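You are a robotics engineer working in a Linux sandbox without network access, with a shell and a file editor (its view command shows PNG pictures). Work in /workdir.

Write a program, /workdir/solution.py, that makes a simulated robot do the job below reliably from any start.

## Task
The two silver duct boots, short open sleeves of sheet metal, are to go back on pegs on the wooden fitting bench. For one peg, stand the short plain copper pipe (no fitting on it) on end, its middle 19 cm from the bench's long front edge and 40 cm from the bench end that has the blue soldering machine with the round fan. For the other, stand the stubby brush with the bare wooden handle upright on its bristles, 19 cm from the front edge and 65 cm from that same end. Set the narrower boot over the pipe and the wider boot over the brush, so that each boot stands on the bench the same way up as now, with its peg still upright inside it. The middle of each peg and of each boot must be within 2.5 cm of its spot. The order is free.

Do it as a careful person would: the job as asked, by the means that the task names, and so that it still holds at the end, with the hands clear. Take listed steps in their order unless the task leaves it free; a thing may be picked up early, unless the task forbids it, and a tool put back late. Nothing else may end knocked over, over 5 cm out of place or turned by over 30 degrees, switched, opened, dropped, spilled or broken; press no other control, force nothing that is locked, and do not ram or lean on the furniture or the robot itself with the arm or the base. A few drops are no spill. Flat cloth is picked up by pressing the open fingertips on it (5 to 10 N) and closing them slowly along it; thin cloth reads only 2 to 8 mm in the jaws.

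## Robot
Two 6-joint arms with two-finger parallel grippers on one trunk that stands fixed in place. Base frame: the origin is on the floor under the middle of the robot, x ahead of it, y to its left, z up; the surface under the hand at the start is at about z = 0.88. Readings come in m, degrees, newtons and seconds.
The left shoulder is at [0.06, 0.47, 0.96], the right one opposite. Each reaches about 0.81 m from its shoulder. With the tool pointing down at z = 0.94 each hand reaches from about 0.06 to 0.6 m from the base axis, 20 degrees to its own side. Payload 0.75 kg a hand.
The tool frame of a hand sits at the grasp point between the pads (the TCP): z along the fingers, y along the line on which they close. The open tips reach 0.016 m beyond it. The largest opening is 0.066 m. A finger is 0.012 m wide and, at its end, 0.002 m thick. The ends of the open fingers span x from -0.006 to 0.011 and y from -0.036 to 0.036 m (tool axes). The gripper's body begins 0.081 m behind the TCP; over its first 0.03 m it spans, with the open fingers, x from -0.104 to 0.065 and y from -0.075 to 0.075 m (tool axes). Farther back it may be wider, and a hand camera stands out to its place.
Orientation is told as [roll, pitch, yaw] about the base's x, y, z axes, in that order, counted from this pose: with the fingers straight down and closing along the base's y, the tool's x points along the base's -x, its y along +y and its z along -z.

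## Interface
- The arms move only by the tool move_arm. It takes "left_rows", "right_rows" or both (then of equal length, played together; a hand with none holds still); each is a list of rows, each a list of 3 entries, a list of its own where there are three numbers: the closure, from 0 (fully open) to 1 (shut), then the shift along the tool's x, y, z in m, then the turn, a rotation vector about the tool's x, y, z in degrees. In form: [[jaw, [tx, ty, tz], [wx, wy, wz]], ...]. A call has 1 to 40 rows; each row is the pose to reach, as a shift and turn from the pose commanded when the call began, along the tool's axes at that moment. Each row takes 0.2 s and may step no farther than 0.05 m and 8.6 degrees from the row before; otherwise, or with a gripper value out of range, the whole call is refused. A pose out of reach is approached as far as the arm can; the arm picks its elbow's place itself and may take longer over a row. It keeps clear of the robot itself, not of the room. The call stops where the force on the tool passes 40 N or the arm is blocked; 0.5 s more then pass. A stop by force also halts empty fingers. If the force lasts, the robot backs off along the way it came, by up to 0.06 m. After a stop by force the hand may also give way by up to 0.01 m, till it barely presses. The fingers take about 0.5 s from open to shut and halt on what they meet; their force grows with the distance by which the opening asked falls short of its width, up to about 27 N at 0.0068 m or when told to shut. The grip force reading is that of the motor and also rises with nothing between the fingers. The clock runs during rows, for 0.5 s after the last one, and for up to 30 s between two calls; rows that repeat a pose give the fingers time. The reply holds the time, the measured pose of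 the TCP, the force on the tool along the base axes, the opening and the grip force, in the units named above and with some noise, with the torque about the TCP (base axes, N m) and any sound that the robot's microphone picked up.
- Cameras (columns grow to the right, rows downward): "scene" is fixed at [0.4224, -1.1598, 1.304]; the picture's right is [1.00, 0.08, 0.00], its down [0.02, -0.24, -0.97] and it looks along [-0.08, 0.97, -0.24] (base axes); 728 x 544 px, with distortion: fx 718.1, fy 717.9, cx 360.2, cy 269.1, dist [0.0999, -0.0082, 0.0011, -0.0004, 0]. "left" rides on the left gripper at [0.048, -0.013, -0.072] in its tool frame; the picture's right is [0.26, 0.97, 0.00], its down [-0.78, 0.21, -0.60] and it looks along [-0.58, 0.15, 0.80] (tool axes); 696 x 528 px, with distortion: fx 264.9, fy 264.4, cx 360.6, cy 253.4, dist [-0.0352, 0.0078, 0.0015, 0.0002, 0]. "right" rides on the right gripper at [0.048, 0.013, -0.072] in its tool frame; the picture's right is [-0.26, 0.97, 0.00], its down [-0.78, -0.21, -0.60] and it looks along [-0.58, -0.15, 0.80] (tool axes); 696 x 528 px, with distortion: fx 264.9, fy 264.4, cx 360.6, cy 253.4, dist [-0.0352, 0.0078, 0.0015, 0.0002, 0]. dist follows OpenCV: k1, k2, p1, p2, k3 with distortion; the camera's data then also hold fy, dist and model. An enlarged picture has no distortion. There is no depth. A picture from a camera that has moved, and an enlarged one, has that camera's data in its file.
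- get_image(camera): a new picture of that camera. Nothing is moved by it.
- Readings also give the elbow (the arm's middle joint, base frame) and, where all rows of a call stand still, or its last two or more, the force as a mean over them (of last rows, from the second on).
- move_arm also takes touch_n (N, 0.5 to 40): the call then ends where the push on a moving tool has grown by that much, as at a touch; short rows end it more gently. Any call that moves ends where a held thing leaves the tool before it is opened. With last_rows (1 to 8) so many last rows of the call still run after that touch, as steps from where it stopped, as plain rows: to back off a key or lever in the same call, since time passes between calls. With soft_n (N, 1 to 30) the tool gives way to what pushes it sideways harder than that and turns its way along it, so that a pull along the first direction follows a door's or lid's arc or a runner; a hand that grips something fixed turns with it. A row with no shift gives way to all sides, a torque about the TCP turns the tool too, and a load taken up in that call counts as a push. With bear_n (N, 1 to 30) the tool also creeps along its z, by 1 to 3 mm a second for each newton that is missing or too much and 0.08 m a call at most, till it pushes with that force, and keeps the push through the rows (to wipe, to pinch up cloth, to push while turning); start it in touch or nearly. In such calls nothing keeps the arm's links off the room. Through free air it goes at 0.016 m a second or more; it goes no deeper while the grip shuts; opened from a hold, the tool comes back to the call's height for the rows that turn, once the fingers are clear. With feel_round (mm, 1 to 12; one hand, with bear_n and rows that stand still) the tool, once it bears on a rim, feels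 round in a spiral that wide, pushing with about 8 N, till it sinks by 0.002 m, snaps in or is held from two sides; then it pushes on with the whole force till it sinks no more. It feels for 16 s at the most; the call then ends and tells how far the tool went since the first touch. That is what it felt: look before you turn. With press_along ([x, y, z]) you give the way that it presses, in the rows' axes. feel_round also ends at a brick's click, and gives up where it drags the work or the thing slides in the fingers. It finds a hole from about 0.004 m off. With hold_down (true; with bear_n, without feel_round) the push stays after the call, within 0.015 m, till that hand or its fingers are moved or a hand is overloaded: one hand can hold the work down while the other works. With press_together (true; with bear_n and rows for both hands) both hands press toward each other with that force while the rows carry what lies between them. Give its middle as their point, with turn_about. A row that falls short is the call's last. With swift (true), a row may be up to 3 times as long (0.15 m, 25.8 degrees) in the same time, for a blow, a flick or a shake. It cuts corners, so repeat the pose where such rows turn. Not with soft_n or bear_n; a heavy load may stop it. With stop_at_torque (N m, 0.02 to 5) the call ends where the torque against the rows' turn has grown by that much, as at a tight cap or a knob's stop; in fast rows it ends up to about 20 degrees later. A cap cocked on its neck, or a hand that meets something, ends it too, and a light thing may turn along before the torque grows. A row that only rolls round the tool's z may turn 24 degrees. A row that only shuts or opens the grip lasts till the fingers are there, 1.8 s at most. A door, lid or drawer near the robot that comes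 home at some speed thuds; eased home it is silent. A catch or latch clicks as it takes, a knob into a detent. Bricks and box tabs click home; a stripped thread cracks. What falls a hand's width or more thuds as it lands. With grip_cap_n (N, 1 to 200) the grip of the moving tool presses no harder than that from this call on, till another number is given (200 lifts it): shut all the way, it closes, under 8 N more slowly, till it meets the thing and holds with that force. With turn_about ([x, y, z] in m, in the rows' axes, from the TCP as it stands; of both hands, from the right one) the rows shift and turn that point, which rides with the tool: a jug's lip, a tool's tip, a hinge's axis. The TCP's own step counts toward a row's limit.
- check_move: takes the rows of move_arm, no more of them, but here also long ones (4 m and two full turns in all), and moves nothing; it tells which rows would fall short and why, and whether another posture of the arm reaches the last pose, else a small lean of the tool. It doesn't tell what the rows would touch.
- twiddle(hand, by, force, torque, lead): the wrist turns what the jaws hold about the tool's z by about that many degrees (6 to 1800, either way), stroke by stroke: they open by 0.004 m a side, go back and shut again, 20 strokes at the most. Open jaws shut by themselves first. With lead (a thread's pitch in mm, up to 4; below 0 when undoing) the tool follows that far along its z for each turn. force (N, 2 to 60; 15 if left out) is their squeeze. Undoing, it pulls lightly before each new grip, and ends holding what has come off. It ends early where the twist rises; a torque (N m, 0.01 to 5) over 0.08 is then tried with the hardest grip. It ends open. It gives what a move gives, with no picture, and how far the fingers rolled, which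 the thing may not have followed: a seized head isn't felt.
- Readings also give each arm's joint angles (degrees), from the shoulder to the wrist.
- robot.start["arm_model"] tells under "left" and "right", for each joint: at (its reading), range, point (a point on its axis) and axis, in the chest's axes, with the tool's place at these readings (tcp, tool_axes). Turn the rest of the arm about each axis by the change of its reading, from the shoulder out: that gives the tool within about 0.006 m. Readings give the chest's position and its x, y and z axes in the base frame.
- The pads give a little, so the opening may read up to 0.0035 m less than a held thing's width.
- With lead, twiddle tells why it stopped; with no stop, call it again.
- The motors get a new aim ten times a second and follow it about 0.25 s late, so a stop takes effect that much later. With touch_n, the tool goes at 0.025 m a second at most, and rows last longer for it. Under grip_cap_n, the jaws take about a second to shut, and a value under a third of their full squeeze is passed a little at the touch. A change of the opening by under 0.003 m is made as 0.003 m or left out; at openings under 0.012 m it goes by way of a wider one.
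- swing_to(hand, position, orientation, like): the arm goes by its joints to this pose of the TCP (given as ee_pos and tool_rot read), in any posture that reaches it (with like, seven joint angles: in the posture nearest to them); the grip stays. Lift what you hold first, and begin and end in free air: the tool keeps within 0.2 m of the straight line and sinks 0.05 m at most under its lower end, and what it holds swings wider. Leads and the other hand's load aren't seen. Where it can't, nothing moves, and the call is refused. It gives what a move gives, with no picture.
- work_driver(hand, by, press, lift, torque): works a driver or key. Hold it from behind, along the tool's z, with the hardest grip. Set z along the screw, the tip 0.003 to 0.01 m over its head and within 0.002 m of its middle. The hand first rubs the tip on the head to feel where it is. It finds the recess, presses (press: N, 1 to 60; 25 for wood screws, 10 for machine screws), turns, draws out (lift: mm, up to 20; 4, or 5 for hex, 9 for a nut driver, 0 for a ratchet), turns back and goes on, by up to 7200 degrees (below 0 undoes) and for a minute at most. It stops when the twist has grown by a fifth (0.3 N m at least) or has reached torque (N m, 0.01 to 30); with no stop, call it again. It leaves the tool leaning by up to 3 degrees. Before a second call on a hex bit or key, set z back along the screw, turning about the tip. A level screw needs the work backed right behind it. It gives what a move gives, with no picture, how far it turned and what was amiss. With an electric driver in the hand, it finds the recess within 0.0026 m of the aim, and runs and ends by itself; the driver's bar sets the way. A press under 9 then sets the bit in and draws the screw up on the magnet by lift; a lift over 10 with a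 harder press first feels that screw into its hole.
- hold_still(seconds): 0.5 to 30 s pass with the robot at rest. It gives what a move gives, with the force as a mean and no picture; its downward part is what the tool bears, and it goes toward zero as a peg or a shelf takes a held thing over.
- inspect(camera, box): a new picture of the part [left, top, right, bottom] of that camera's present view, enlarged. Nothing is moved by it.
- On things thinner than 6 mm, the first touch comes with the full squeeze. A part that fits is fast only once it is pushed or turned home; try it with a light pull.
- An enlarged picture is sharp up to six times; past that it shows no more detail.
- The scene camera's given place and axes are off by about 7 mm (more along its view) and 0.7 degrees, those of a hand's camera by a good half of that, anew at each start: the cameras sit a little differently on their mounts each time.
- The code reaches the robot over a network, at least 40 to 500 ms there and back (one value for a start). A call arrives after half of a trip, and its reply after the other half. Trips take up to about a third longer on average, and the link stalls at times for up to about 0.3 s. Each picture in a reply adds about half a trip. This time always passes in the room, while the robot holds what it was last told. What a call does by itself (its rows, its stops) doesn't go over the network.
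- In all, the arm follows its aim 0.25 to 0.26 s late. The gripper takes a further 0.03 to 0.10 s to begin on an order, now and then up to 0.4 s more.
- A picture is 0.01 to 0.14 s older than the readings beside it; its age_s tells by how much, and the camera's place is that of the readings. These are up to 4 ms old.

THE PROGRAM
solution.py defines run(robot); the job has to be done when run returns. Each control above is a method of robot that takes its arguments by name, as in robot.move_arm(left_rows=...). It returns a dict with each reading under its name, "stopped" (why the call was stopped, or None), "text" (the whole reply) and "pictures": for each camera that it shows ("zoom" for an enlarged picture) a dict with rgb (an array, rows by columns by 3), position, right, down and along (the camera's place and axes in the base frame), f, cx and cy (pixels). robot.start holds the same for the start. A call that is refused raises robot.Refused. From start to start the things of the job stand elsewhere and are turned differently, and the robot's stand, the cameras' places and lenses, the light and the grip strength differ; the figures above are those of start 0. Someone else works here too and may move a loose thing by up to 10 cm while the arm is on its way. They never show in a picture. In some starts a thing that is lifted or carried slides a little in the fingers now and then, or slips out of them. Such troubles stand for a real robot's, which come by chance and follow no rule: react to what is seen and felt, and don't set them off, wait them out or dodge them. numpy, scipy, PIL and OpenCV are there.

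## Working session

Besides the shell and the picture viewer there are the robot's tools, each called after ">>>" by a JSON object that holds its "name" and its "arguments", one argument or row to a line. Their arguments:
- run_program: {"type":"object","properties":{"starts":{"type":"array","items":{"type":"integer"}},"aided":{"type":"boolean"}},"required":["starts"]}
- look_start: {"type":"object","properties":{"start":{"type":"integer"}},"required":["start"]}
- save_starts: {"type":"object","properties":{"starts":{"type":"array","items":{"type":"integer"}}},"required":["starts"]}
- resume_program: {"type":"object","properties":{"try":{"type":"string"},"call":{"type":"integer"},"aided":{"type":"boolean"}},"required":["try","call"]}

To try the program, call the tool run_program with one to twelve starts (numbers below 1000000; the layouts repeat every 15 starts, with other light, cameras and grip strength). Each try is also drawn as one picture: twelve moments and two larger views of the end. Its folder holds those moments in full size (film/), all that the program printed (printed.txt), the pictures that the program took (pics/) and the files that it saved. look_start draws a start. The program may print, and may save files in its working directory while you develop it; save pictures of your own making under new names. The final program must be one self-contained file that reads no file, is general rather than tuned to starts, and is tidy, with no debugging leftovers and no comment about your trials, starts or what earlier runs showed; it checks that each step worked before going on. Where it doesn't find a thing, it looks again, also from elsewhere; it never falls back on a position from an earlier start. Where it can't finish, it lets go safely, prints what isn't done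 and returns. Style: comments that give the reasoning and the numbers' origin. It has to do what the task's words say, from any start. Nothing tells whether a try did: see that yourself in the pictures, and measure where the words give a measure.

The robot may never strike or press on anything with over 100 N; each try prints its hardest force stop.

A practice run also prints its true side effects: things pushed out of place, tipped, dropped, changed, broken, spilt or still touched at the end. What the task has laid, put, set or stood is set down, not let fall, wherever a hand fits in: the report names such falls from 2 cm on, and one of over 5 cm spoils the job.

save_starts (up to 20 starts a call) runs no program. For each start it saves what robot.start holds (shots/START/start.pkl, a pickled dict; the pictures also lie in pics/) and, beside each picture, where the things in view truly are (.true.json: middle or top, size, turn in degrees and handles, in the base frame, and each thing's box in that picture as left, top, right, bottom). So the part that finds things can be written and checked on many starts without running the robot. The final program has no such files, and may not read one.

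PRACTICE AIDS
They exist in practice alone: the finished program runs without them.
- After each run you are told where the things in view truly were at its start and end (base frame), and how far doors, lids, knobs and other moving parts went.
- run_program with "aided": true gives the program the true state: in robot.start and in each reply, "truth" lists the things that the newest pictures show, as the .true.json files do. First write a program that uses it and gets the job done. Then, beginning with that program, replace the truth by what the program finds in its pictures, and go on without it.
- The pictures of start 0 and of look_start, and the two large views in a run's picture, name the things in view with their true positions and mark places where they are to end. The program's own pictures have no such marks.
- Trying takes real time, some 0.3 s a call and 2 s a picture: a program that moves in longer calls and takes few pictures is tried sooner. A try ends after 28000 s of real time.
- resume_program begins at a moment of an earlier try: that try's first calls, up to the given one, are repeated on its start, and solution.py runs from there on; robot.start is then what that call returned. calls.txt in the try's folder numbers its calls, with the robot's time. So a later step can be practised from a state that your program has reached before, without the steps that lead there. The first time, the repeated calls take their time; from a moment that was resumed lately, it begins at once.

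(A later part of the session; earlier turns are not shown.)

View /tmp/m_scene_0.png

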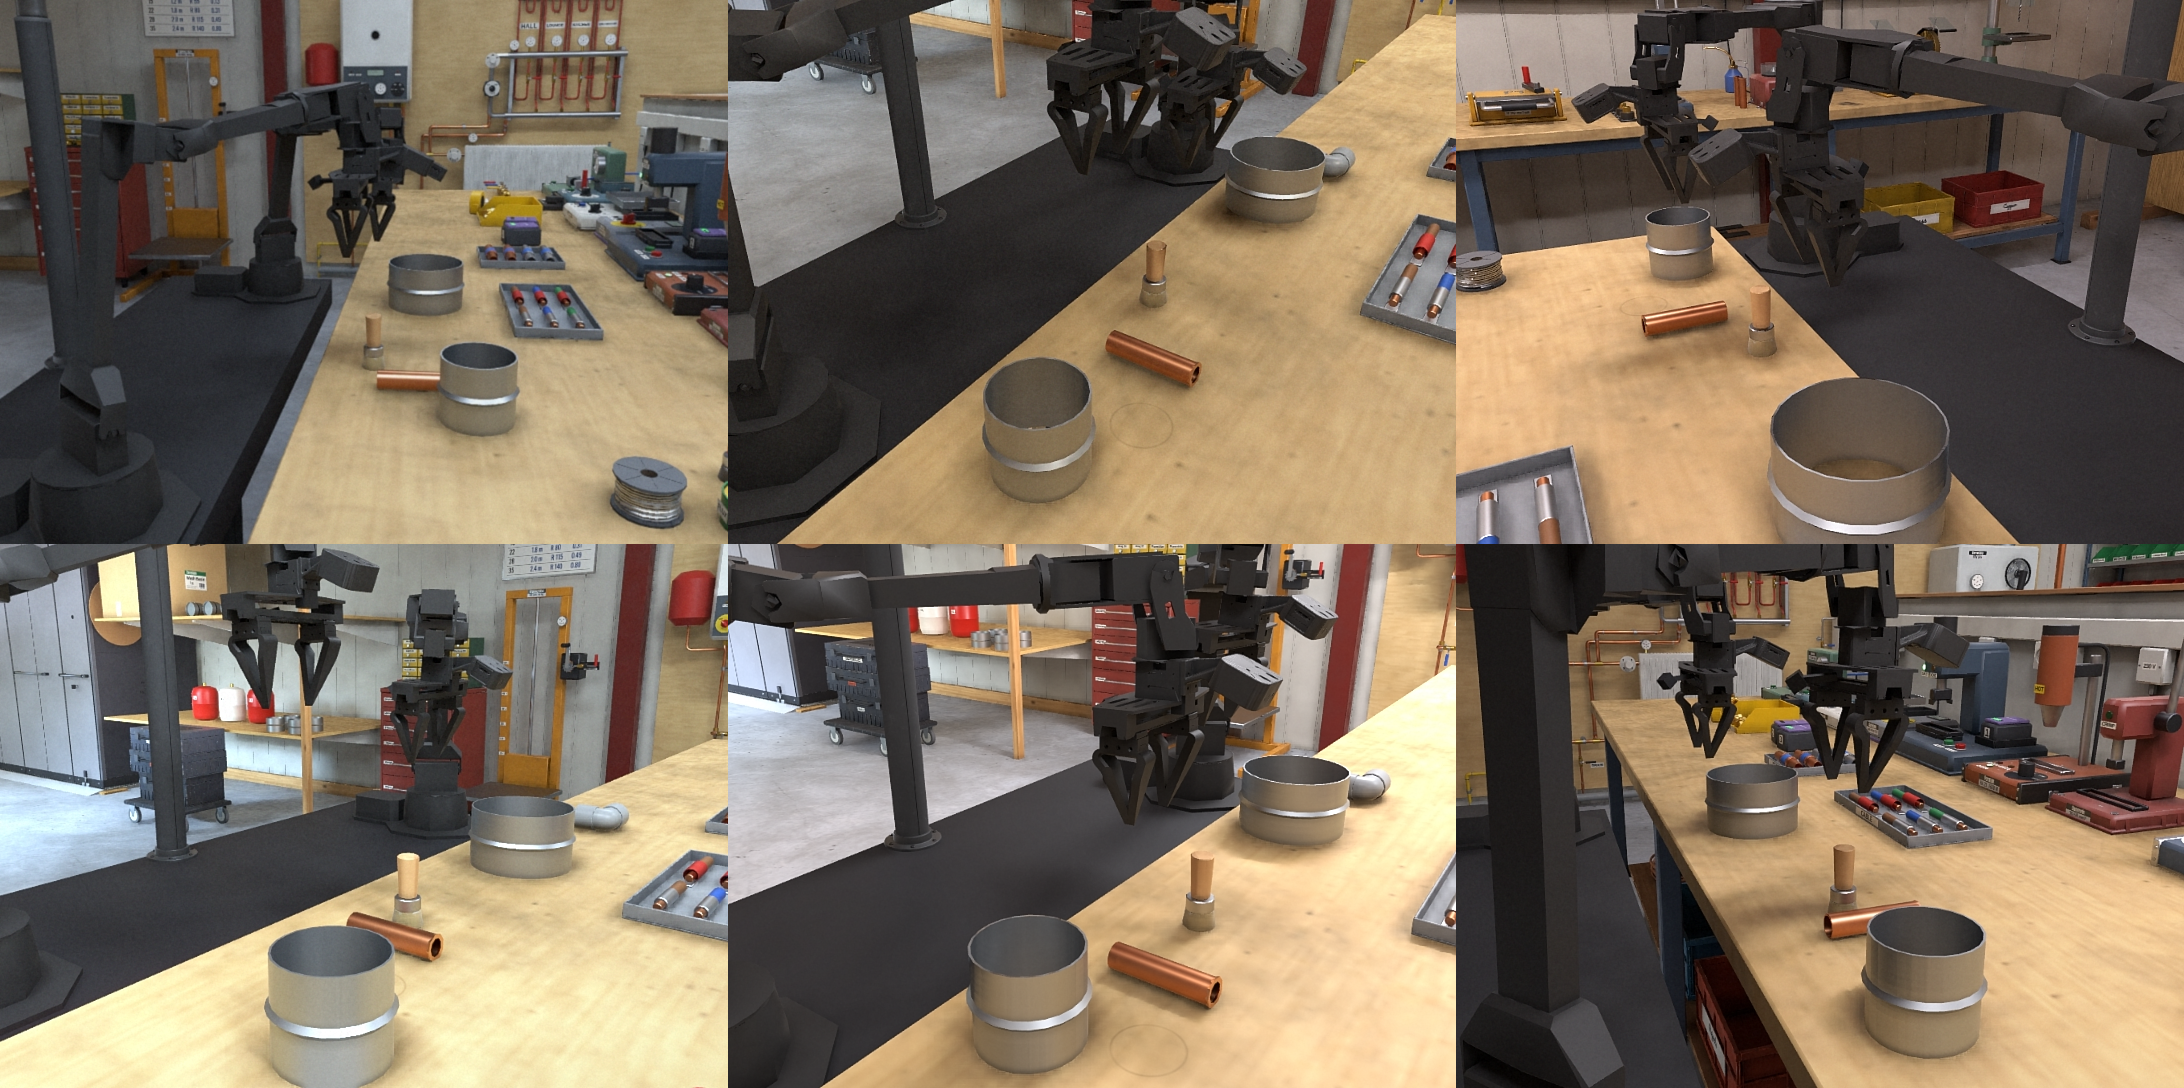

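View /tmp/m_scene_6.png

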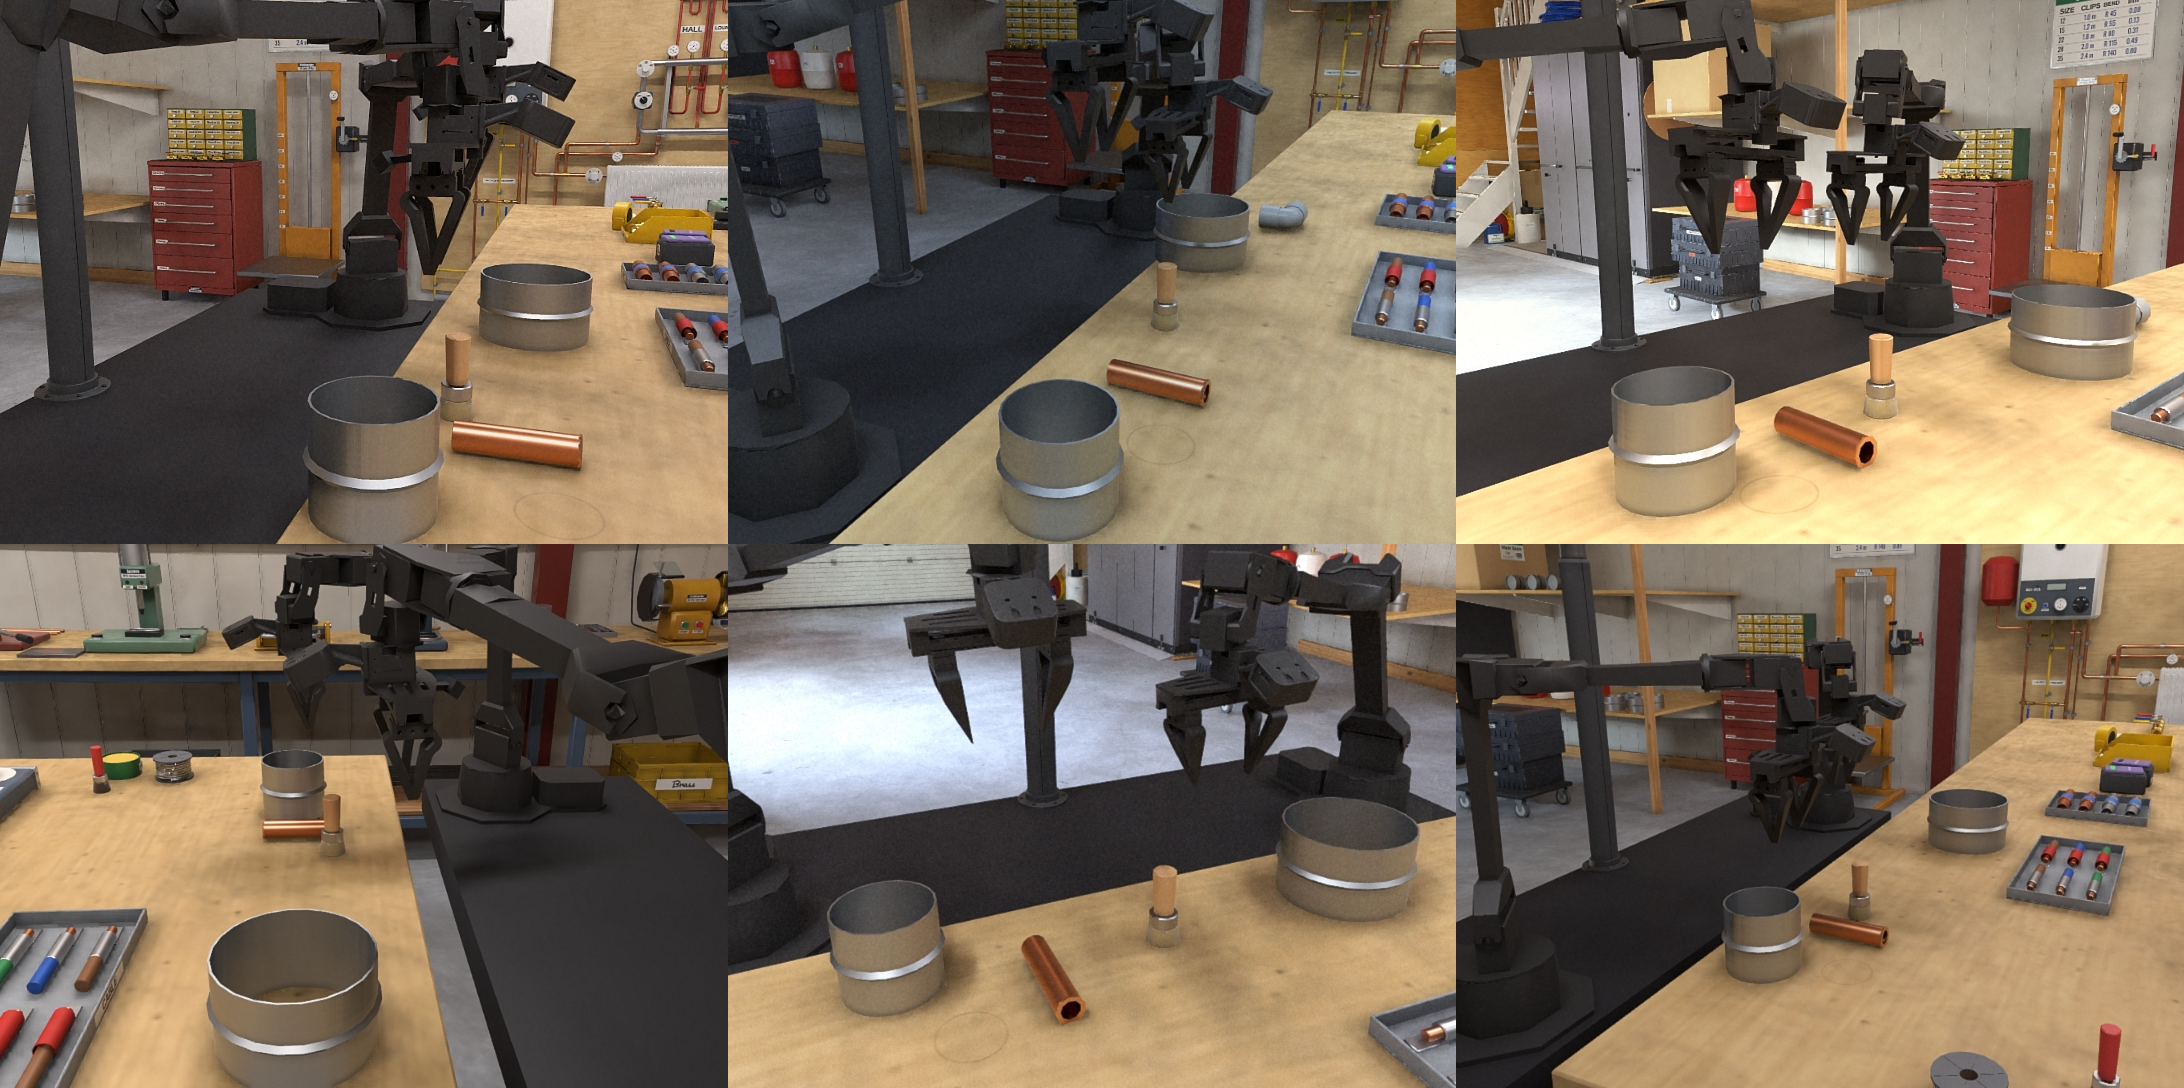

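View /tmp/m_right_0.png

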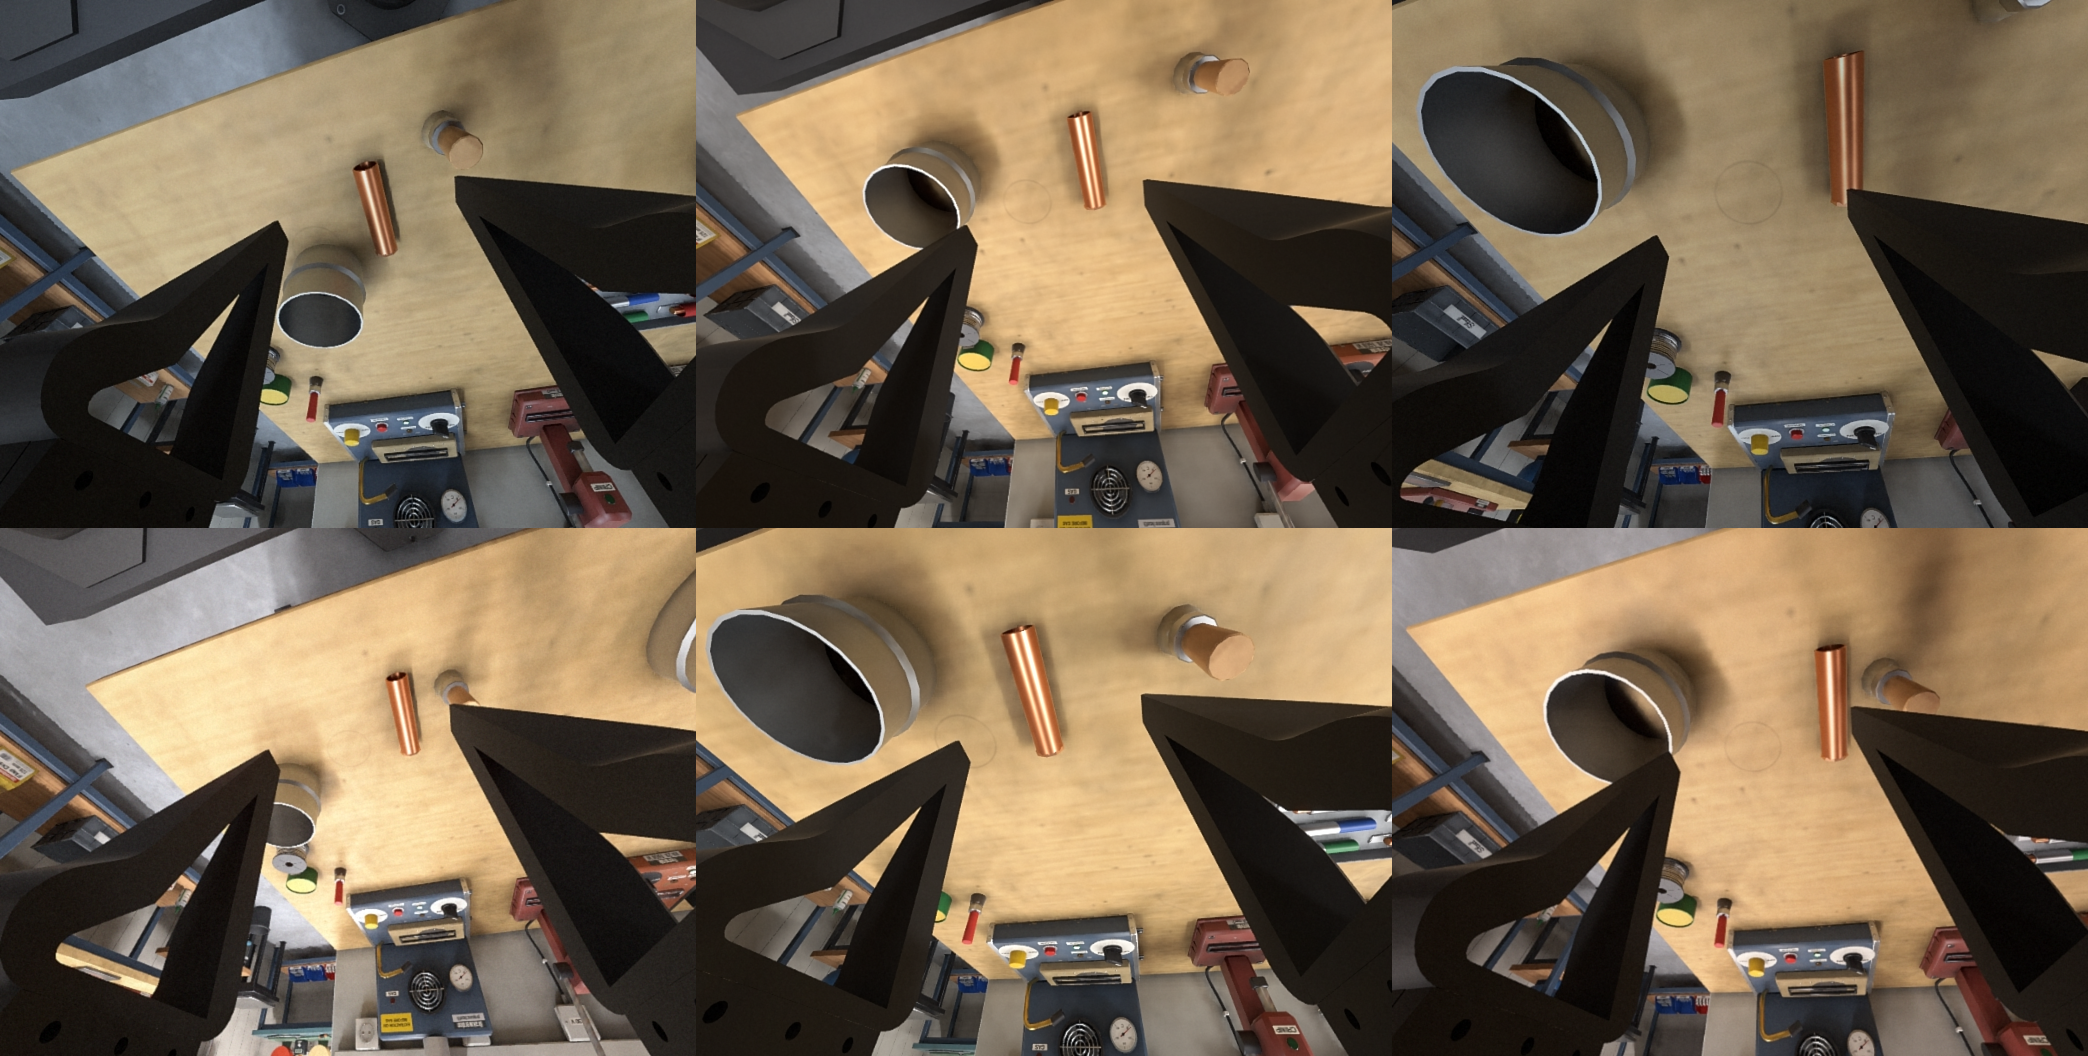

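View /tmp/m_left_6.png

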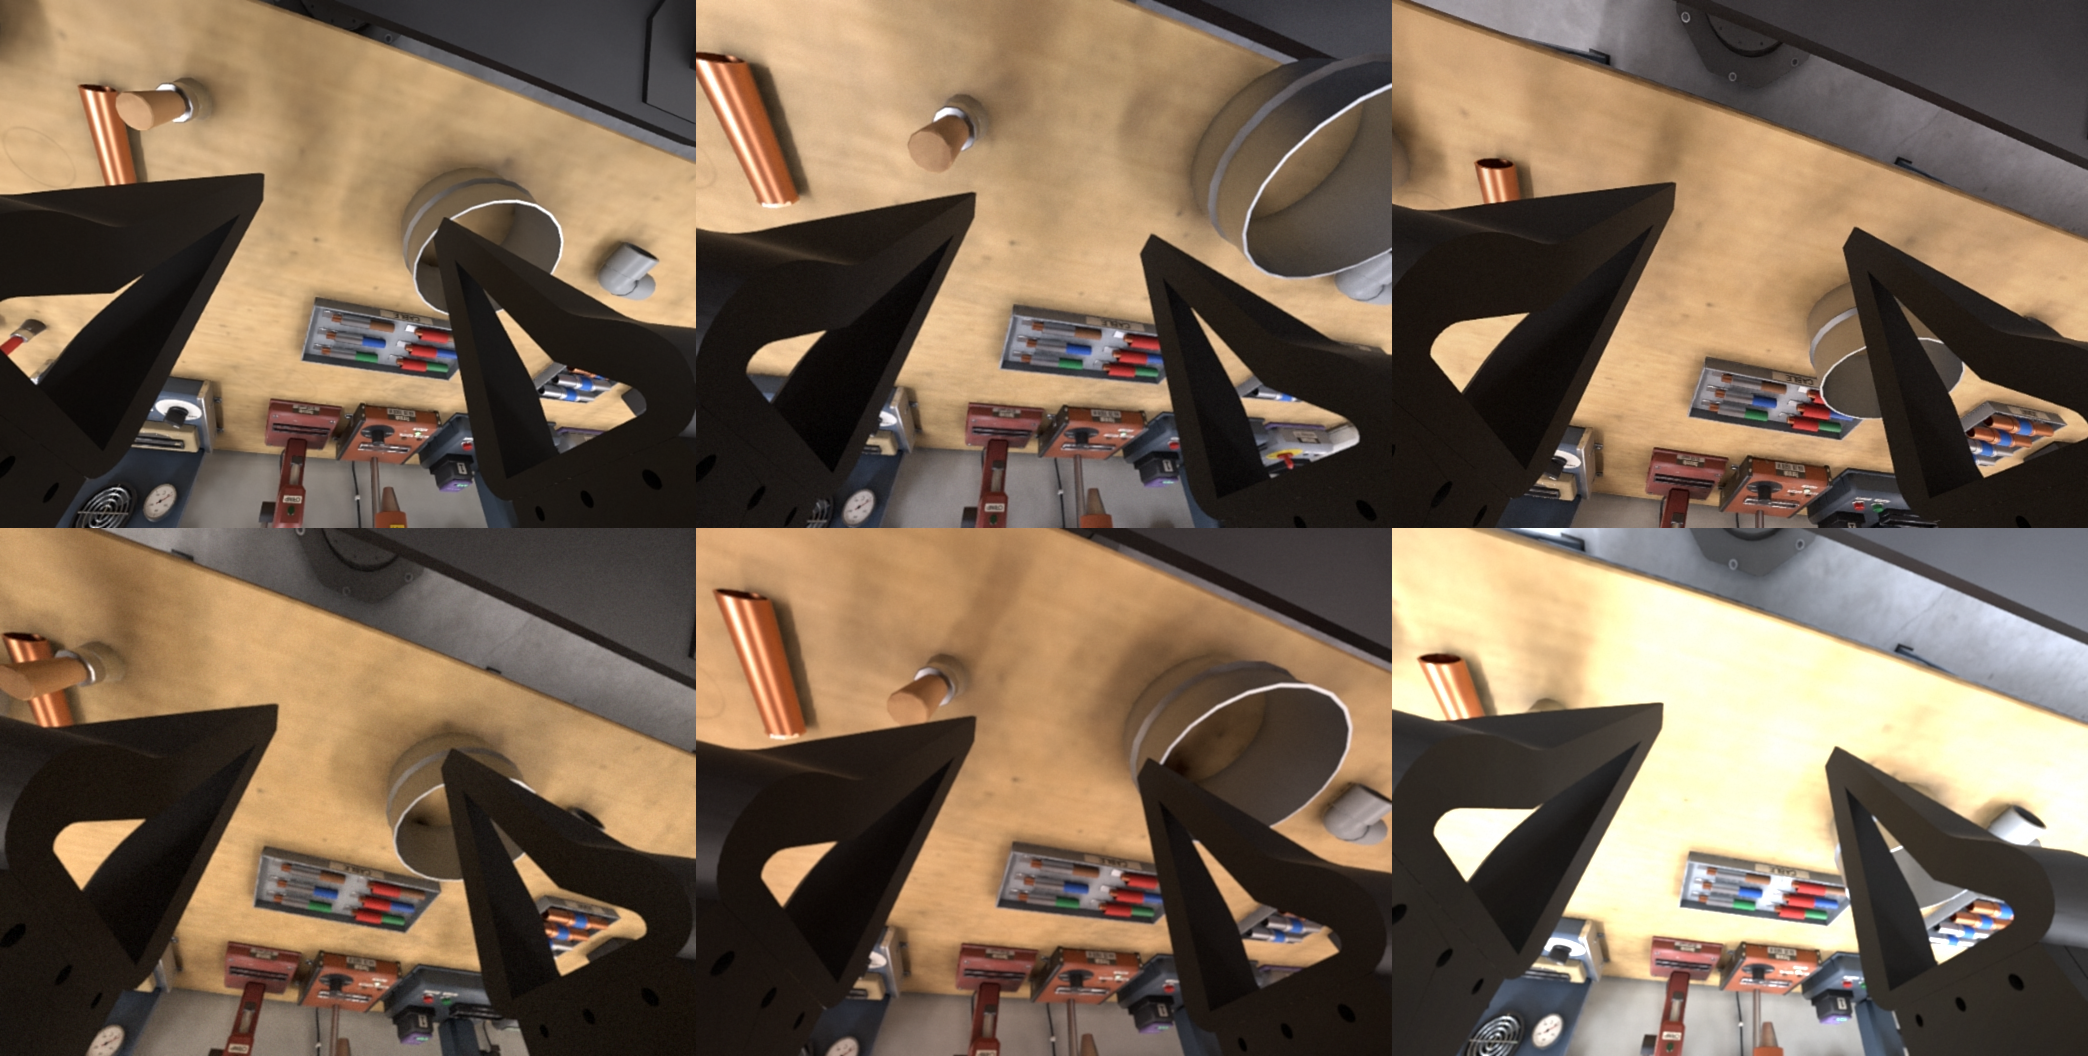

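```bash
mkdir -p /workdir/dev; cd /workdir; cat > solution.py <<'EOF'
import numpy as np, pickle, time
from scipy.spatial.transform import Rotation as Rot
R0=np.diag([-1.,1,-1])
def pose(r,h):
    return np.array(r[h+'_ee_pos']), Rot.from_euler('xyz',r[h+'_tool_rot'],degrees=True).as_matrix()@R0
def run(robot):
    log=[]
    st={'r':robot.start}
    def rec(tag,r):
        log.append((tag,r)); 
        if 'left_ee_pos' in r: st['r']=r
        print('---',tag,list(r.get('pictures',{}).keys()),r.get('stopped')); print(r['text'] if len(log)<7 else (r.get('time'),r.get('right_ee_pos'),r.get('right_tool_rot'),r.get('right_joint angles'),r.get('right_contact_force')))
        return r
    rec('start',robot.start)
    def go(h,p,eul,jaw=0):
        p0,Ra=pose(st['r'],h)
        Rb=Rot.from_euler('xyz',eul,degrees=True).as_matrix()@R0
        d=Ra.T@(np.array(p)-p0); w=Rot.from_matrix(Ra.T@Rb).as_rotvec(degrees=True)
        n=int(max(np.linalg.norm(d)/0.03,np.linalg.norm(w)/6))+1
        rows=[[jaw,list(d*k/n),list(w*k/n)] for k in range(1,n+1)]
        t=time.time()
        r=rec(('go',h,p,eul),robot.move_arm(**{h+'_rows':rows}))
        print('wall',time.time()-t)
    t=time.time()
    rec('hold',robot.hold_still(seconds=0.5)); print('wall',time.time()-t)
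    rec('chk',robot.check_move(right_rows=[[0,[-0.5,0,0],[0,0,0]]]))
    rec('img',robot.get_image(camera='right'))
    go('left',[0.30,0.25,1.15],[0,0,0])
    rec('swing',robot.swing_to(hand='right',position=[0.3,-0.3,1.15],orientation=[0,0,0]))
    rec('img',robot.get_image(camera='right'))
    go('right',[0.32,-0.45,1.15],[0,0,0])
    go('right',[0.42,-0.45,1.15],[0,10,0])
    go('right',[0.42,-0.3,1.15],[0,10,0])
    go('right',[0.40,-0.15,1.15],[0,0,0])
    go('right',[0.35,-0.05,1.12],[0,0,0])
    go('right',[0.35,-0.15,1.05],[0,0,45])
    go('right',[0.40,-0.18,1.02],[0,25,0])
    go('right',[0.40,-0.18,1.05],[0,-30,30])
    go('right',[0.43,-0.18,1.05],[0,-60,30])
    go('right',[0.40,-0.1,1.05],[0,-45,45],1)
    rec('zoom',robot.inspect(camera='scene',box=[350,300,470,400]))
    go('left',[0.40,0.25,1.15],[0,0,0])
    go('left',[0.36,0.12,1.12],[0,0,-40],0.5)
    pickle.dump(log,open('log.pkl','wb'))
EOF
```

```text
(no output)
```

>>> {"name": "run_program", "arguments": {
  "starts": [1],
  "aided": true
}}

```text
start 1: the program ran to its end; ended at 30 s after 19 calls; force stops 0; side effects: none; picture: runs/002_start1/film.png
truly, at the start (base frame, m): rough pipe end middle [0.355, -0.18, 0.893], turned 90.0 degrees; fitting bench top [0.33, 0.7, 0.88], turned 90.0 degrees; paste brush middle [0.29, -0.058, 0.922], turned -100.0 degrees; hundred millimetre duct collar middle [0.336, -0.368, 0.925], turned -64.0 degrees; hundred and fifty millimetre duct collar middle [0.309, 0.31, 0.925], turned 174.0 degrees; lugged cable middle [0.555, 0.138, 0.891], turned -90.0 degrees; lugged cable middle [0.6, 0.138, 0.891], turned -90.0 degrees; cable tray middle [0.6, 0.21, 0.89], turned -90.0 degrees; sleeved cable middle [0.555, 0.282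, 0.891], turned -90.0 degrees; lugged cable middle [0.645, 0.138, 0.891], turned -90.0 degrees; sleeved cable middle [0.6, 0.282, 0.891], turned -90.0 degrees
truly, at the end (base frame, m): rough pipe end middle [0.355, -0.18, 0.893], turned 90.0 degrees; fitting bench top [0.33, 0.7, 0.88], turned 90.0 degrees; paste brush middle [0.29, -0.058, 0.922], turned -100.0 degrees; hundred millimetre duct collar middle [0.336, -0.368, 0.925], turned -64.0 degrees; hundred and fifty millimetre duct collar middle [0.309, 0.31, 0.925], turned 174.0 degrees; lugged cable middle [0.555, 0.138, 0.891], turned -90.0 degrees; lugged cable middle [0.6, 0.138, 0.891], turned -90.0 degrees; sleeved cable middle [0.555, 0.282, 0.891], turned -90.0 degrees; cable tray middle [0.6, 0.21, 0.89], turned -90.0 degrees; lugged cable middle [0.645, 0.138, 0.891], turned -90.0 degrees; sleeved cable middle [0.6, 0.282, 0.891], turned -90.0 degrees; sleeved cable middle [0.645, 0.282, 0.891], turned -90.0 degrees; forty millimetre plastic elbow middle [0.35, 0.48, 0.902], turned 90.0 degrees
- img ['right'] None
(None, None, None, None, None)
--- ('go', 'right', [0.32, -0.45, 1.15], [0, 0, 0]) [] None
(7.8, [0.3201, -0.454, 1.1485], [0.5, 0.3, -0.3], [3.1, -16.2, 0.0, 90.1, 0.6, 106.4, 3.6], [8.3, 1.2, 4.3])
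wall 2.965301513671875
--- ('go', 'right', [0.42, -0.45, 1.15], [0, 10, 0]) [] None
(9.4, [0.4144, -0.4506, 1.1537], [0.3, 9.0, 0.2], [2.7, 8.7, 0.0, 61.1, 0.8, 119.2, 2.9], [-16.2, -0.8, -14.3])
wall 2.0783040523529053
--- ('go', 'right', [0.42, -0.3, 1.15], [0, 10, 0]) [] None
(11.3, [0.423, -0.3013, 1.1516], [-0.1, 10.0, -0.2], [23.0, 20.5, 0.0, 44.3, 4.7, 124.5, 25.5], [-20.8, -10.0, -16.7])
wall 2.4977357387542725
--- ('go', 'right', [0.4, -0.15, 1.15], [0, 0, 0]) [] None
(13.3, [0.4021, -0.1663, 1.1486], [0.0, 1.4, 0.0], [41.2, 32.8, 0.0, 23.1, 1.2, 125.1, 41.8], [-17.4, -15.8, -15.5])
wall 2.902625560760498
--- ('go', 'right', [0.35, -0.05, 1.12], [0, 0, 0]) [] None
(14.7, [0.3796, -0.1207, 1.1353], [0.0, 0.3, 0.2], [47.4, 36.6, 0.0, 18.9, 0.3, 124.6, 47.4], [4.8, 4.7, 7.2])
wall 1.7864503860473633
--- ('go', 'right', [0.35, -0.15, 1.05], [0, 0, 45]) [] None
(17.1, [0.3522, -0.1477, 1.0373], [-0.3, 1.8, 44.4], [47.9, 16.3, 0.0, 72.5, -0.2, 93.0, 3.4], [14.4, 17.1, 6.8])
wall 2.6964826583862305
--- ('go', 'right', [0.4, -0.18, 1.02], [0, 25, 0]) [] None
(19.6, [0.3972, -0.1815, 1.0312], [1.6, 23.9, 1.5], [34.3, 31.5, 0.0, 52.9, 15.5, 114.4, 37.1], [-22.0, -13.7, -9.4])
wall 3.0599465370178223
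--- ('go', 'right', [0.4, -0.18, 1.05], [0, -30, 30]) [] None
(22.5, [0.4027, -0.1791, 1.0413], [-0.1, -28.2, 29.3], [43.3, 0.2, 0.0, 98.0, -8.2, 54.7, 17.2], [12.1, 10.2, 4.8])
wall 3.221212387084961
--- ('go', 'right', [0.43, -0.18, 1.05], [0, -60, 30]) [] None
(24.6, [0.4298, -0.1782, 1.0515], [0.0, -60.6, 30.0], [43.0, -6.9, 0.0, 119.5, -56.8, 13.5, 62.5], [9.3, 11.6, 0.6])
wall 2.875096321105957
--- ('go', 'right', [0.4, -0.1, 1.05], [0, -45, 45]) [] None
(26.2, [0.397, -0.1075, 1.0578], [-0.8, -46.0, 45.7], [48.1, -0.2, 0.0, 102.4, -4.8, 32.0, 5.7], [-9.1, -11.0, -5.8])
wall 2.0264577865600586
--- zoom ['zoom'] None
(None, None, None, None, None)
--- ('go', 'left', [0.4, 0.25, 1.15], [0, 0, 0]) [] None
(28.2, [0.3969, -0.1061, 1.0583], [-0.6, -45.9, 45.6], [48.2, -0.1, 0.0, 102.2, -4.5, 32.2, 5.5], [-8.8, -10.4, -6.3])
wall 2.556809663772583
--- ('go', 'left', [0.36, 0.12, 1.12], [0, 0, -40]) [] None
(30.4, [0.397, -0.1057, 1.0587], [-0.6, -46.0, 45.7], [48.2, -0.1, 0.0, 102.1, -4.5, 32.2, 5.5], [-7.0, -9.1, -3.7])
wall 3.7952983379364014
```

```bash
cd /workdir; ls -R runs/002_start1 | head -60; sed -n 20,110p runs/002_start1/printed.txt; cat runs/002_start1/calls.txt | cut -c1-200
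```

```text
runs/002_start1:
calls.txt
film
film.png
log.pkl
pics
printed.txt
solution.py

runs/002_start1/film:
00_0s.png
01_5s.png
02_5s.png
03_11s.png
04_11s.png
05_17s.png
06_17s.png
07_23s.png
08_23s.png
09_28s.png
10_28s.png
11_30s.png

runs/002_start1/pics:
000_left.json
000_left.png
000_right.json
000_right.png
000_scene.json
000_scene.png
003_right.json
003_right.png
007_right.json
007_right.png
021_zoom.json
021_zoom.png
chest axes: [[1.0, 0.0, 0.0], [0.0, 1.0, 0.0], [0.0, 0.0, 1.0]]
--- hold [] None
time: 1.2
left_ee_pos: [0.2857, 0.0521, 1.0569]
left_tool_rot: [0.6, 0.2, 0.0]
left_contact_force: [5.1, -11.2, 8.1]
left_mean force: [6.52, -10.95, 7.7]
left_wrist_torque: [0.3, 0.31, -0.02]
left_grip_width: 0.066
left_gripper_force: 0.0
left_joint angles: [61.7, 25.2, 0.0, 55.1, -0.1, 100.3, 61.6]
left_elbow: [0.146, 0.3099, 1.2058]
right_ee_pos: [0.2954, -0.1959, 1.1418]
right_tool_rot: [-0.3, 0.4, 0.0]
right_contact_force: [-0.4, -0.3, -0.1]
right_mean force: [-0.98, -0.5, -0.24]
right_wrist_torque: [-0.14, 0.01, -0.05]
right_grip_width: 0.066
right_gripper_force: 0.1
right_joint angles: [49.3, 3.1, 0.0, 70.4, 0.1, 107.1, 49.3]
right_elbow: [0.109, -0.413, 1.256]
chest position: [0.0001, -0.0001, 0.9599]
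chest axes: [[1.0, 0.0, 0.0], [0.0, 1.0, 0.0], [0.0, 0.0, 1.0]]
wall 1.3937854766845703
--- chk [] None
right hand would fall short: row 1 (row 1: joint 5 at its end (1 is at the shoulder); short by 0.356 m and 0.0 degrees; no clear posture reaches the last pose from here)
--- img ['right'] None
taken
--- ('go', 'left', [0.3, 0.25, 1.15], [0, 0, 0]) [] None
time: 4.1
left_ee_pos: [0.3025, 0.2461, 1.1465]
left_tool_rot: [0.1, 0.3, 0.0]
left_contact_force: [11.5, -12.0, 9.1]
left_wrist_torque: [-0.2, -0.42, 0.05]
left_grip_width: 0.066
left_gripper_force: 0.0
left_joint angles: [42.6, -3.1, 0.0, 77.0, 0.2, 106.5, 42.6]
left_elbow: [0.0918, 0.4408, 1.2628]
right_ee_pos: [0.2955, -0.1958, 1.1418]
right_tool_rot: [-0.3, 0.4, 0.0]
right_contact_force: [-0.4, -0.5, -1.1]
right_wrist_torque: [-0.17, 0.03, -0.01]
right_grip_width: 0.066
right_gripper_force: 0.0
right_joint angles: [49.3, 3.1, 0.0, 70.4, 0.1, 107.1, 49.3]
right_elbow: [0.109, -0.413, 1.256]
left joints allow a turn about the tool's z of: [210.0, -130.0]
chest position: [0.0001, -0.0001, 0.9599]
chest axes: [[1.0, 0.0, 0.0], [0.0, 1.0, 0.0], [0.0, 0.0, 1.0]]
wall 2.7896392345428467
--- swing [] None
time: 5.3
left_ee_pos: [0.3021, 0.2474, 1.1465]
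left_tool_rot: [0.1, 0.4, 0.0]
left_contact_force: [10.6, -11.0, 7.3]
left_wrist_torque: [-0.11, -0.32, 0.1]
left_grip_width: 0.066
left_gripper_force: 0.2
left_joint angles: [42.4, -3.3, 0.0, 77.2, 0.3, 106.5, 42.4]
left_elbow: [0.0911, 0.442, 1.2629]
right_ee_pos: [0.3035, -0.2953, 1.1429]
right_tool_rot: [-0.9, 1.2, 0.2]
right_contact_force: [10.4, 8.5, 11.2]
right_wrist_torque: [-0.18, 0.33, 0.03]
right_grip_width: 0.066
right_gripper_force: 0.0
right_joint angles: [35.6, -8.4, 0.0, 83.5, 0.0, 106.4, 35.4]
right_elbow: [0.0718, -0.4611, 1.265]
chest position: [0.0001, -0.0001, 0.9599]
chest axes: [[1.0, 0.0, 0.0], [0.0, 1.0, 0.0], [0.0, 0.0, 1.0]]
--- img ['right'] None
(None, None, None, None, None)
--- ('go', 'right', [0.32, -0.45, 1.15], [0, 0, 0]) [] None
(7.8, [0.3201, -0.454, 1.1485], [0.5, 0.3, -0.3], [3.1, -16.2, 0.0, 90.1, 0.6, 106.4, 3.6], [8.3, 1.2, 4.3])
wall 2.965301513671875
--- ('go', 'right', [0.42, -0.45, 1.15], [0, 10, 0]) [] None
(9.4, [0.4144, -0.4506, 1.1537], [0.3, 9.0, 0.2], [2.7, 8.7, 0.0, 61.1, 0.8, 119.2, 2.9], [-16.2, -0.8, -14.3])
wall 2.0783040523529053
--- ('go', 'right', [0.42, -0.3, 1.15], [0, 10, 0]) [] None
(11.3, [0.423, -0.3013, 1.1516], [-0.1, 10.0, -0.2], [23.0, 20.5, 0.0, 44.3, 4.7, 124.5, 25.5], [-20.8, -10.0, -16.7])
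wall 2.4977357387542725
--- ('go', 'right', [0.4, -0.15, 1.15], [0, 0, 0]) [] None
(13.3, [0.4021, -0.1663, 1.1486], [0.0, 1.4, 0.0], [41.2, 32.8, 0.0, 23.1, 1.2, 125.1, 41.8], [-17.4, -15.8, -15.5])
wall 2.902625560760498
--- ('go', 'right', [0.35, -0.05, 1.12], [0, 0, 0]) [] None
(14.7, [0.3796, -0.1207, 1.1353], [0.0, 0.3, 0.2], [47.4, 36.6, 0.0, 18.9, 0.3, 124.6, 47.4], [4.8, 4.7, 7.2])
wall 1.7864503860473633
--- ('go', 'right', [0.35, -0.15, 1.05], [0, 0, 45]) [] None
(17.1, [0.3522, -0.1477, 1.0373], [-0.3, 1.8, 44.4], [47.9, 16.3, 0.0, 72.5, -0.2, 93.0, 3.4], [14.4, 17.1, 6.8])
wall 2.6964826583862305
--- ('go', 'right', [0.4, -0.18, 1.02], [0, 25, 0]) [] None
1 1.2 s hold_still
2 1.4 s check_move
3 1.7 s get_image
4 4.1 s move_arm
5 5.3 s swing_to
6 5.5 s get_image
7 7.8 s move_arm
8 9.4 s move_arm
9 11.3 s move_arm
10 13.3 s move_arm
11 14.7 s move_arm
12 17.1 s move_arm
13 19.6 s move_arm
14 22.5 s move_arm
15 24.6 s move_arm
16 26.2 s move_arm
17 26.4 s inspect
18 28.2 s move_arm
19 30.4 s move_arm
```

View /workdir/runs/002_start1/film.png

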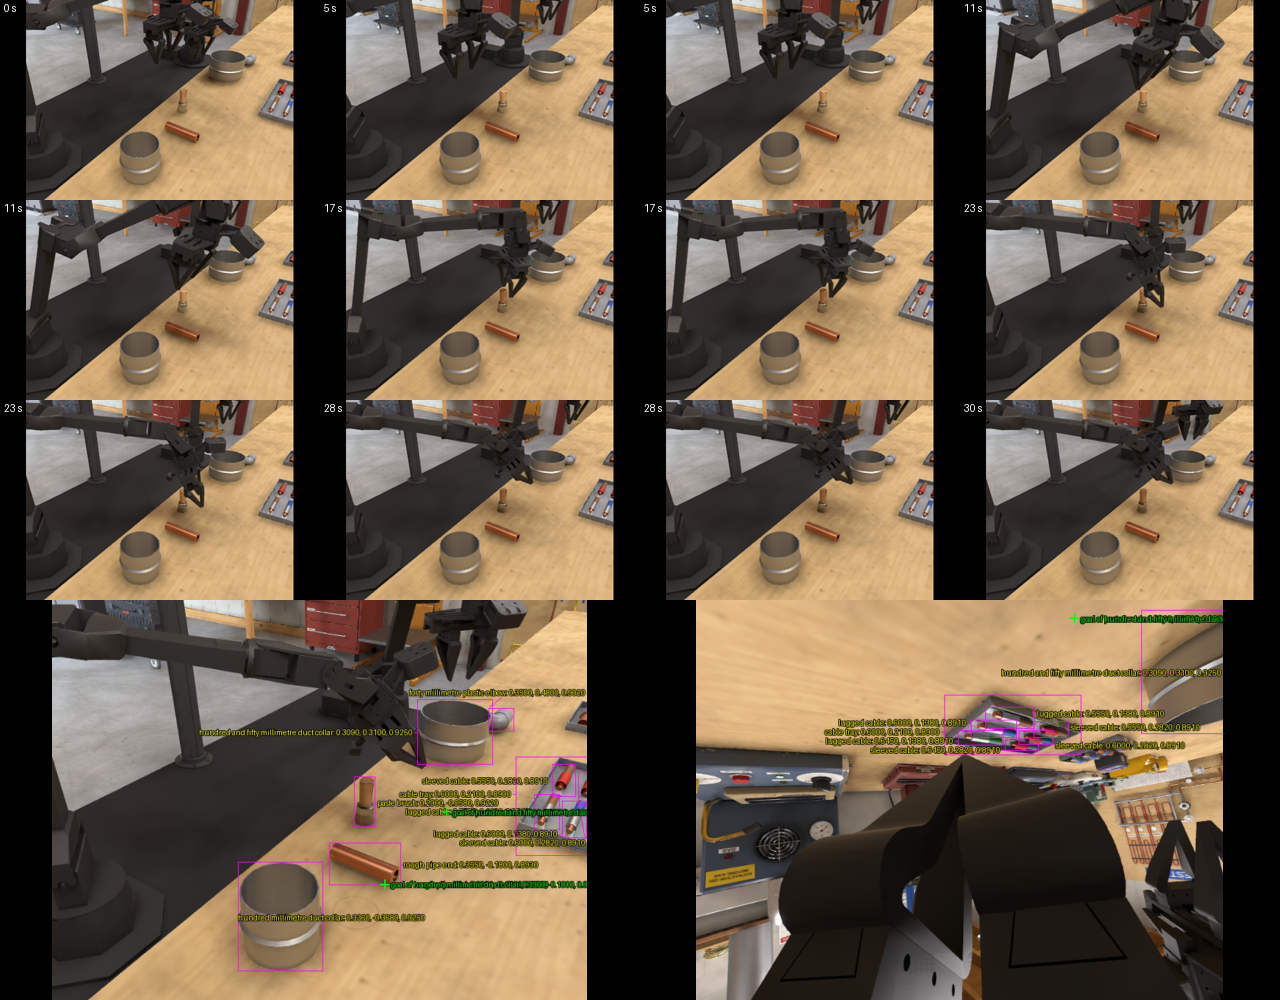

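```bash
cd /workdir; python3 -c "
import json
for t in json.load(open('shots/8/pics/000_scene.true.json'))['things']: print(t['name'],t.get('box'))
"; cat > solution.py <<'EOF'
import numpy as np, pickle, time
from scipy.spatial.transform import Rotation as Rot
def run(robot):
    log=[]
    for box in ([360,325,490,425],[310,390,430,480],[140,355,350,525],[535,270,700,390]):
        log.append(robot.inspect(camera='scene',box=box))
    robot.swing_to(hand='left',position=[0.25,0.4,1.15],orientation=[0,0,0])
    for yaw in (45,135,-45):
        r=robot.swing_to(hand='right',position=[0.36,-0.14,1.05],orientation=[0,0,yaw])
        print(r['text'])
        log.append(r)
        log.append(robot.inspect(camera='scene',box=[170,20,570,320]))
    pickle.dump(log,open('log.pkl','wb'))
EOF
```

```text
rough pipe end [317, 406, 421, 468]
fitting bench None
paste brush [407, 333, 442, 419]
hundred millimetre duct collar [150, 366, 284, 518]
hundred and fifty millimetre duct collar [551, 284, 683, 381]
lugged cable [694, 387, 735, 426]
lugged cable None
sleeved cable None
```

>>> {"name": "run_program", "arguments": {
  "starts": [8]
}}

```text
start 8: the program ran to its end; ended at 11 s after 11 calls; force stops 0; side effects: none; picture: runs/003_start8/film.png
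truly, at the start (base frame, m): rough pipe end middle [0.405, -0.13, 0.893], turned 90.0 degrees; fitting bench top [0.38, 0.75, 0.88], turned 90.0 degrees; paste brush middle [0.385, -0.021, 0.922], turned -149.0 degrees; hundred millimetre duct collar middle [0.371, -0.271, 0.925], turned 49.0 degrees; hundred and fifty millimetre duct collar middle [0.44, 0.296, 0.925], turned -76.0 degrees; lugged cable middle [0.605, 0.188, 0.891], turned -90.0 degrees; lugged cable middle [0.65, 0.188, 0.891], turned -90.0 degrees; sleeved cable middle [0.605, 0.332, 0.891], turned -90.0 degrees
truly, at the end (base frame, m): rough pipe end middle [0.405, -0.13, 0.893], turned 90.0 degrees; fitting bench top [0.38, 0.75, 0.88], turned 90.0 degrees; paste brush middle [0.385, -0.021, 0.922], turned -149.0 degrees; hundred millimetre duct collar middle [0.371, -0.271, 0.925], turned 49.0 degrees; hundred and fifty millimetre duct collar middle [0.44, 0.296, 0.925], turned -76.0 degrees; forty millimetre plastic elbow middle [0.4, 0.53, 0.902], turned 90.0 degrees; solder reel middle [0.65, -0.41, 0.9], turned 90.0 degrees; lugged cable middle [0.605, 0.188, 0.891], turned -90.0 degrees; sleeved cable middle [0.605, 0.332, 0.891], turned -90.0 degrees
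time: 4.6
left_ee_pos: [0.2537, 0.3985, 1.1469]
left_tool_rot: [0.3, 0.7, 0.1]
left_contact_force: [7.8, -4.9, 6.2]
left_wrist_torque: [-0.07, -0.4, 0.06]
left_grip_width: 0.0659
left_gripper_force: 0.0
left_joint angles: [20.3, -25.8, 0.0, 98.2, -0.1, 108.3, 20.3]
left_elbow: [-0.0121, 0.4969, 1.256]
right_ee_pos: [0.3573, -0.1407, 1.0443]
right_tool_rot: [0.0, 1.0, 44.9]
right_contact_force: [-10.7, -11.5, -5.9]
right_wrist_torque: [-0.1, 0.16, -0.03]
right_grip_width: 0.0659
right_gripper_force: 0.0
right_joint angles: [47.9, 17.7, 0.0, 69.2, 0.0, 94.2, 3.0]
right_elbow: [0.159, -0.3599, 1.228]
chest position: [-0.0, -0.0001, 0.96]
chest axes: [[1.0, 0.0, 0.0], [0.0, 1.0, 0.0], [0.0, 0.0, 1.0]]
time: 7.1
left_ee_pos: [0.2534, 0.3987, 1.1466]
left_tool_rot: [0.3, 0.7, 0.1]
left_contact_force: [7.3, -3.9, 5.9]
left_wrist_torque: [0.0, -0.35, 0.02]
left_grip_width: 0.0659
left_gripper_force: 0.0
left_joint angles: [20.3, -25.8, 0.0, 98.3, 0.0, 108.4, 20.3]
left_elbow: [-0.0121, 0.4969, 1.256]
right_ee_pos: [0.3585, -0.1411, 1.0444]
right_tool_rot: [1.0, 0.1, 134.7]
right_contact_force: [-10.7, -11.3, -6.1]
right_wrist_torque: [0.03, 0.05, -0.07]
right_grip_width: 0.0659
right_gripper_force: 0.1
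right_joint angles: [47.8, 17.7, 0.0, 69.1, -0.1, 94.2, -87.0]
right_elbow: [0.1601, -0.3601, 1.2279]
chest position: [-0.0, -0.0001, 0.96]
chest axes: [[1.0, 0.0, 0.0], [0.0, 1.0, 0.0], [0.0, 0.0, 1.0]]
time: 10.7
left_ee_pos: [0.2531, 0.399, 1.1463]
left_tool_rot: [0.4, 0.8, 0.1]
left_contact_force: [6.3, -2.9, 3.9]
left_wrist_torque: [-0.01, -0.32, 0.1]
left_grip_width: 0.0659
left_gripper_force: 0.1
left_joint angles: [20.2, -25.9, 0.0, 98.4, 0.0, 108.4, 20.3]
left_elbow: [-0.013, 0.497, 1.2562]
right_ee_pos: [0.3589, -0.1403, 1.0446]
right_tool_rot: [-0.9, 0.1, -44.5]
right_contact_force: [-8.4, -9.6, -4.7]
right_wrist_torque: [0.13, -0.22, 0.06]
right_grip_width: 0.0659
right_gripper_force: 0.0
right_joint angles: [47.8, 17.9, 0.0, 68.8, 0.1, 94.2, 92.2]
right_elbow: [0.1599, -0.3599, 1.2272]
chest position: [-0.0, -0.0001, 0.96]
chest axes: [[1.0, 0.0, 0.0], [0.0, 1.0, 0.0], [0.0, 0.0, 1.0]]
```

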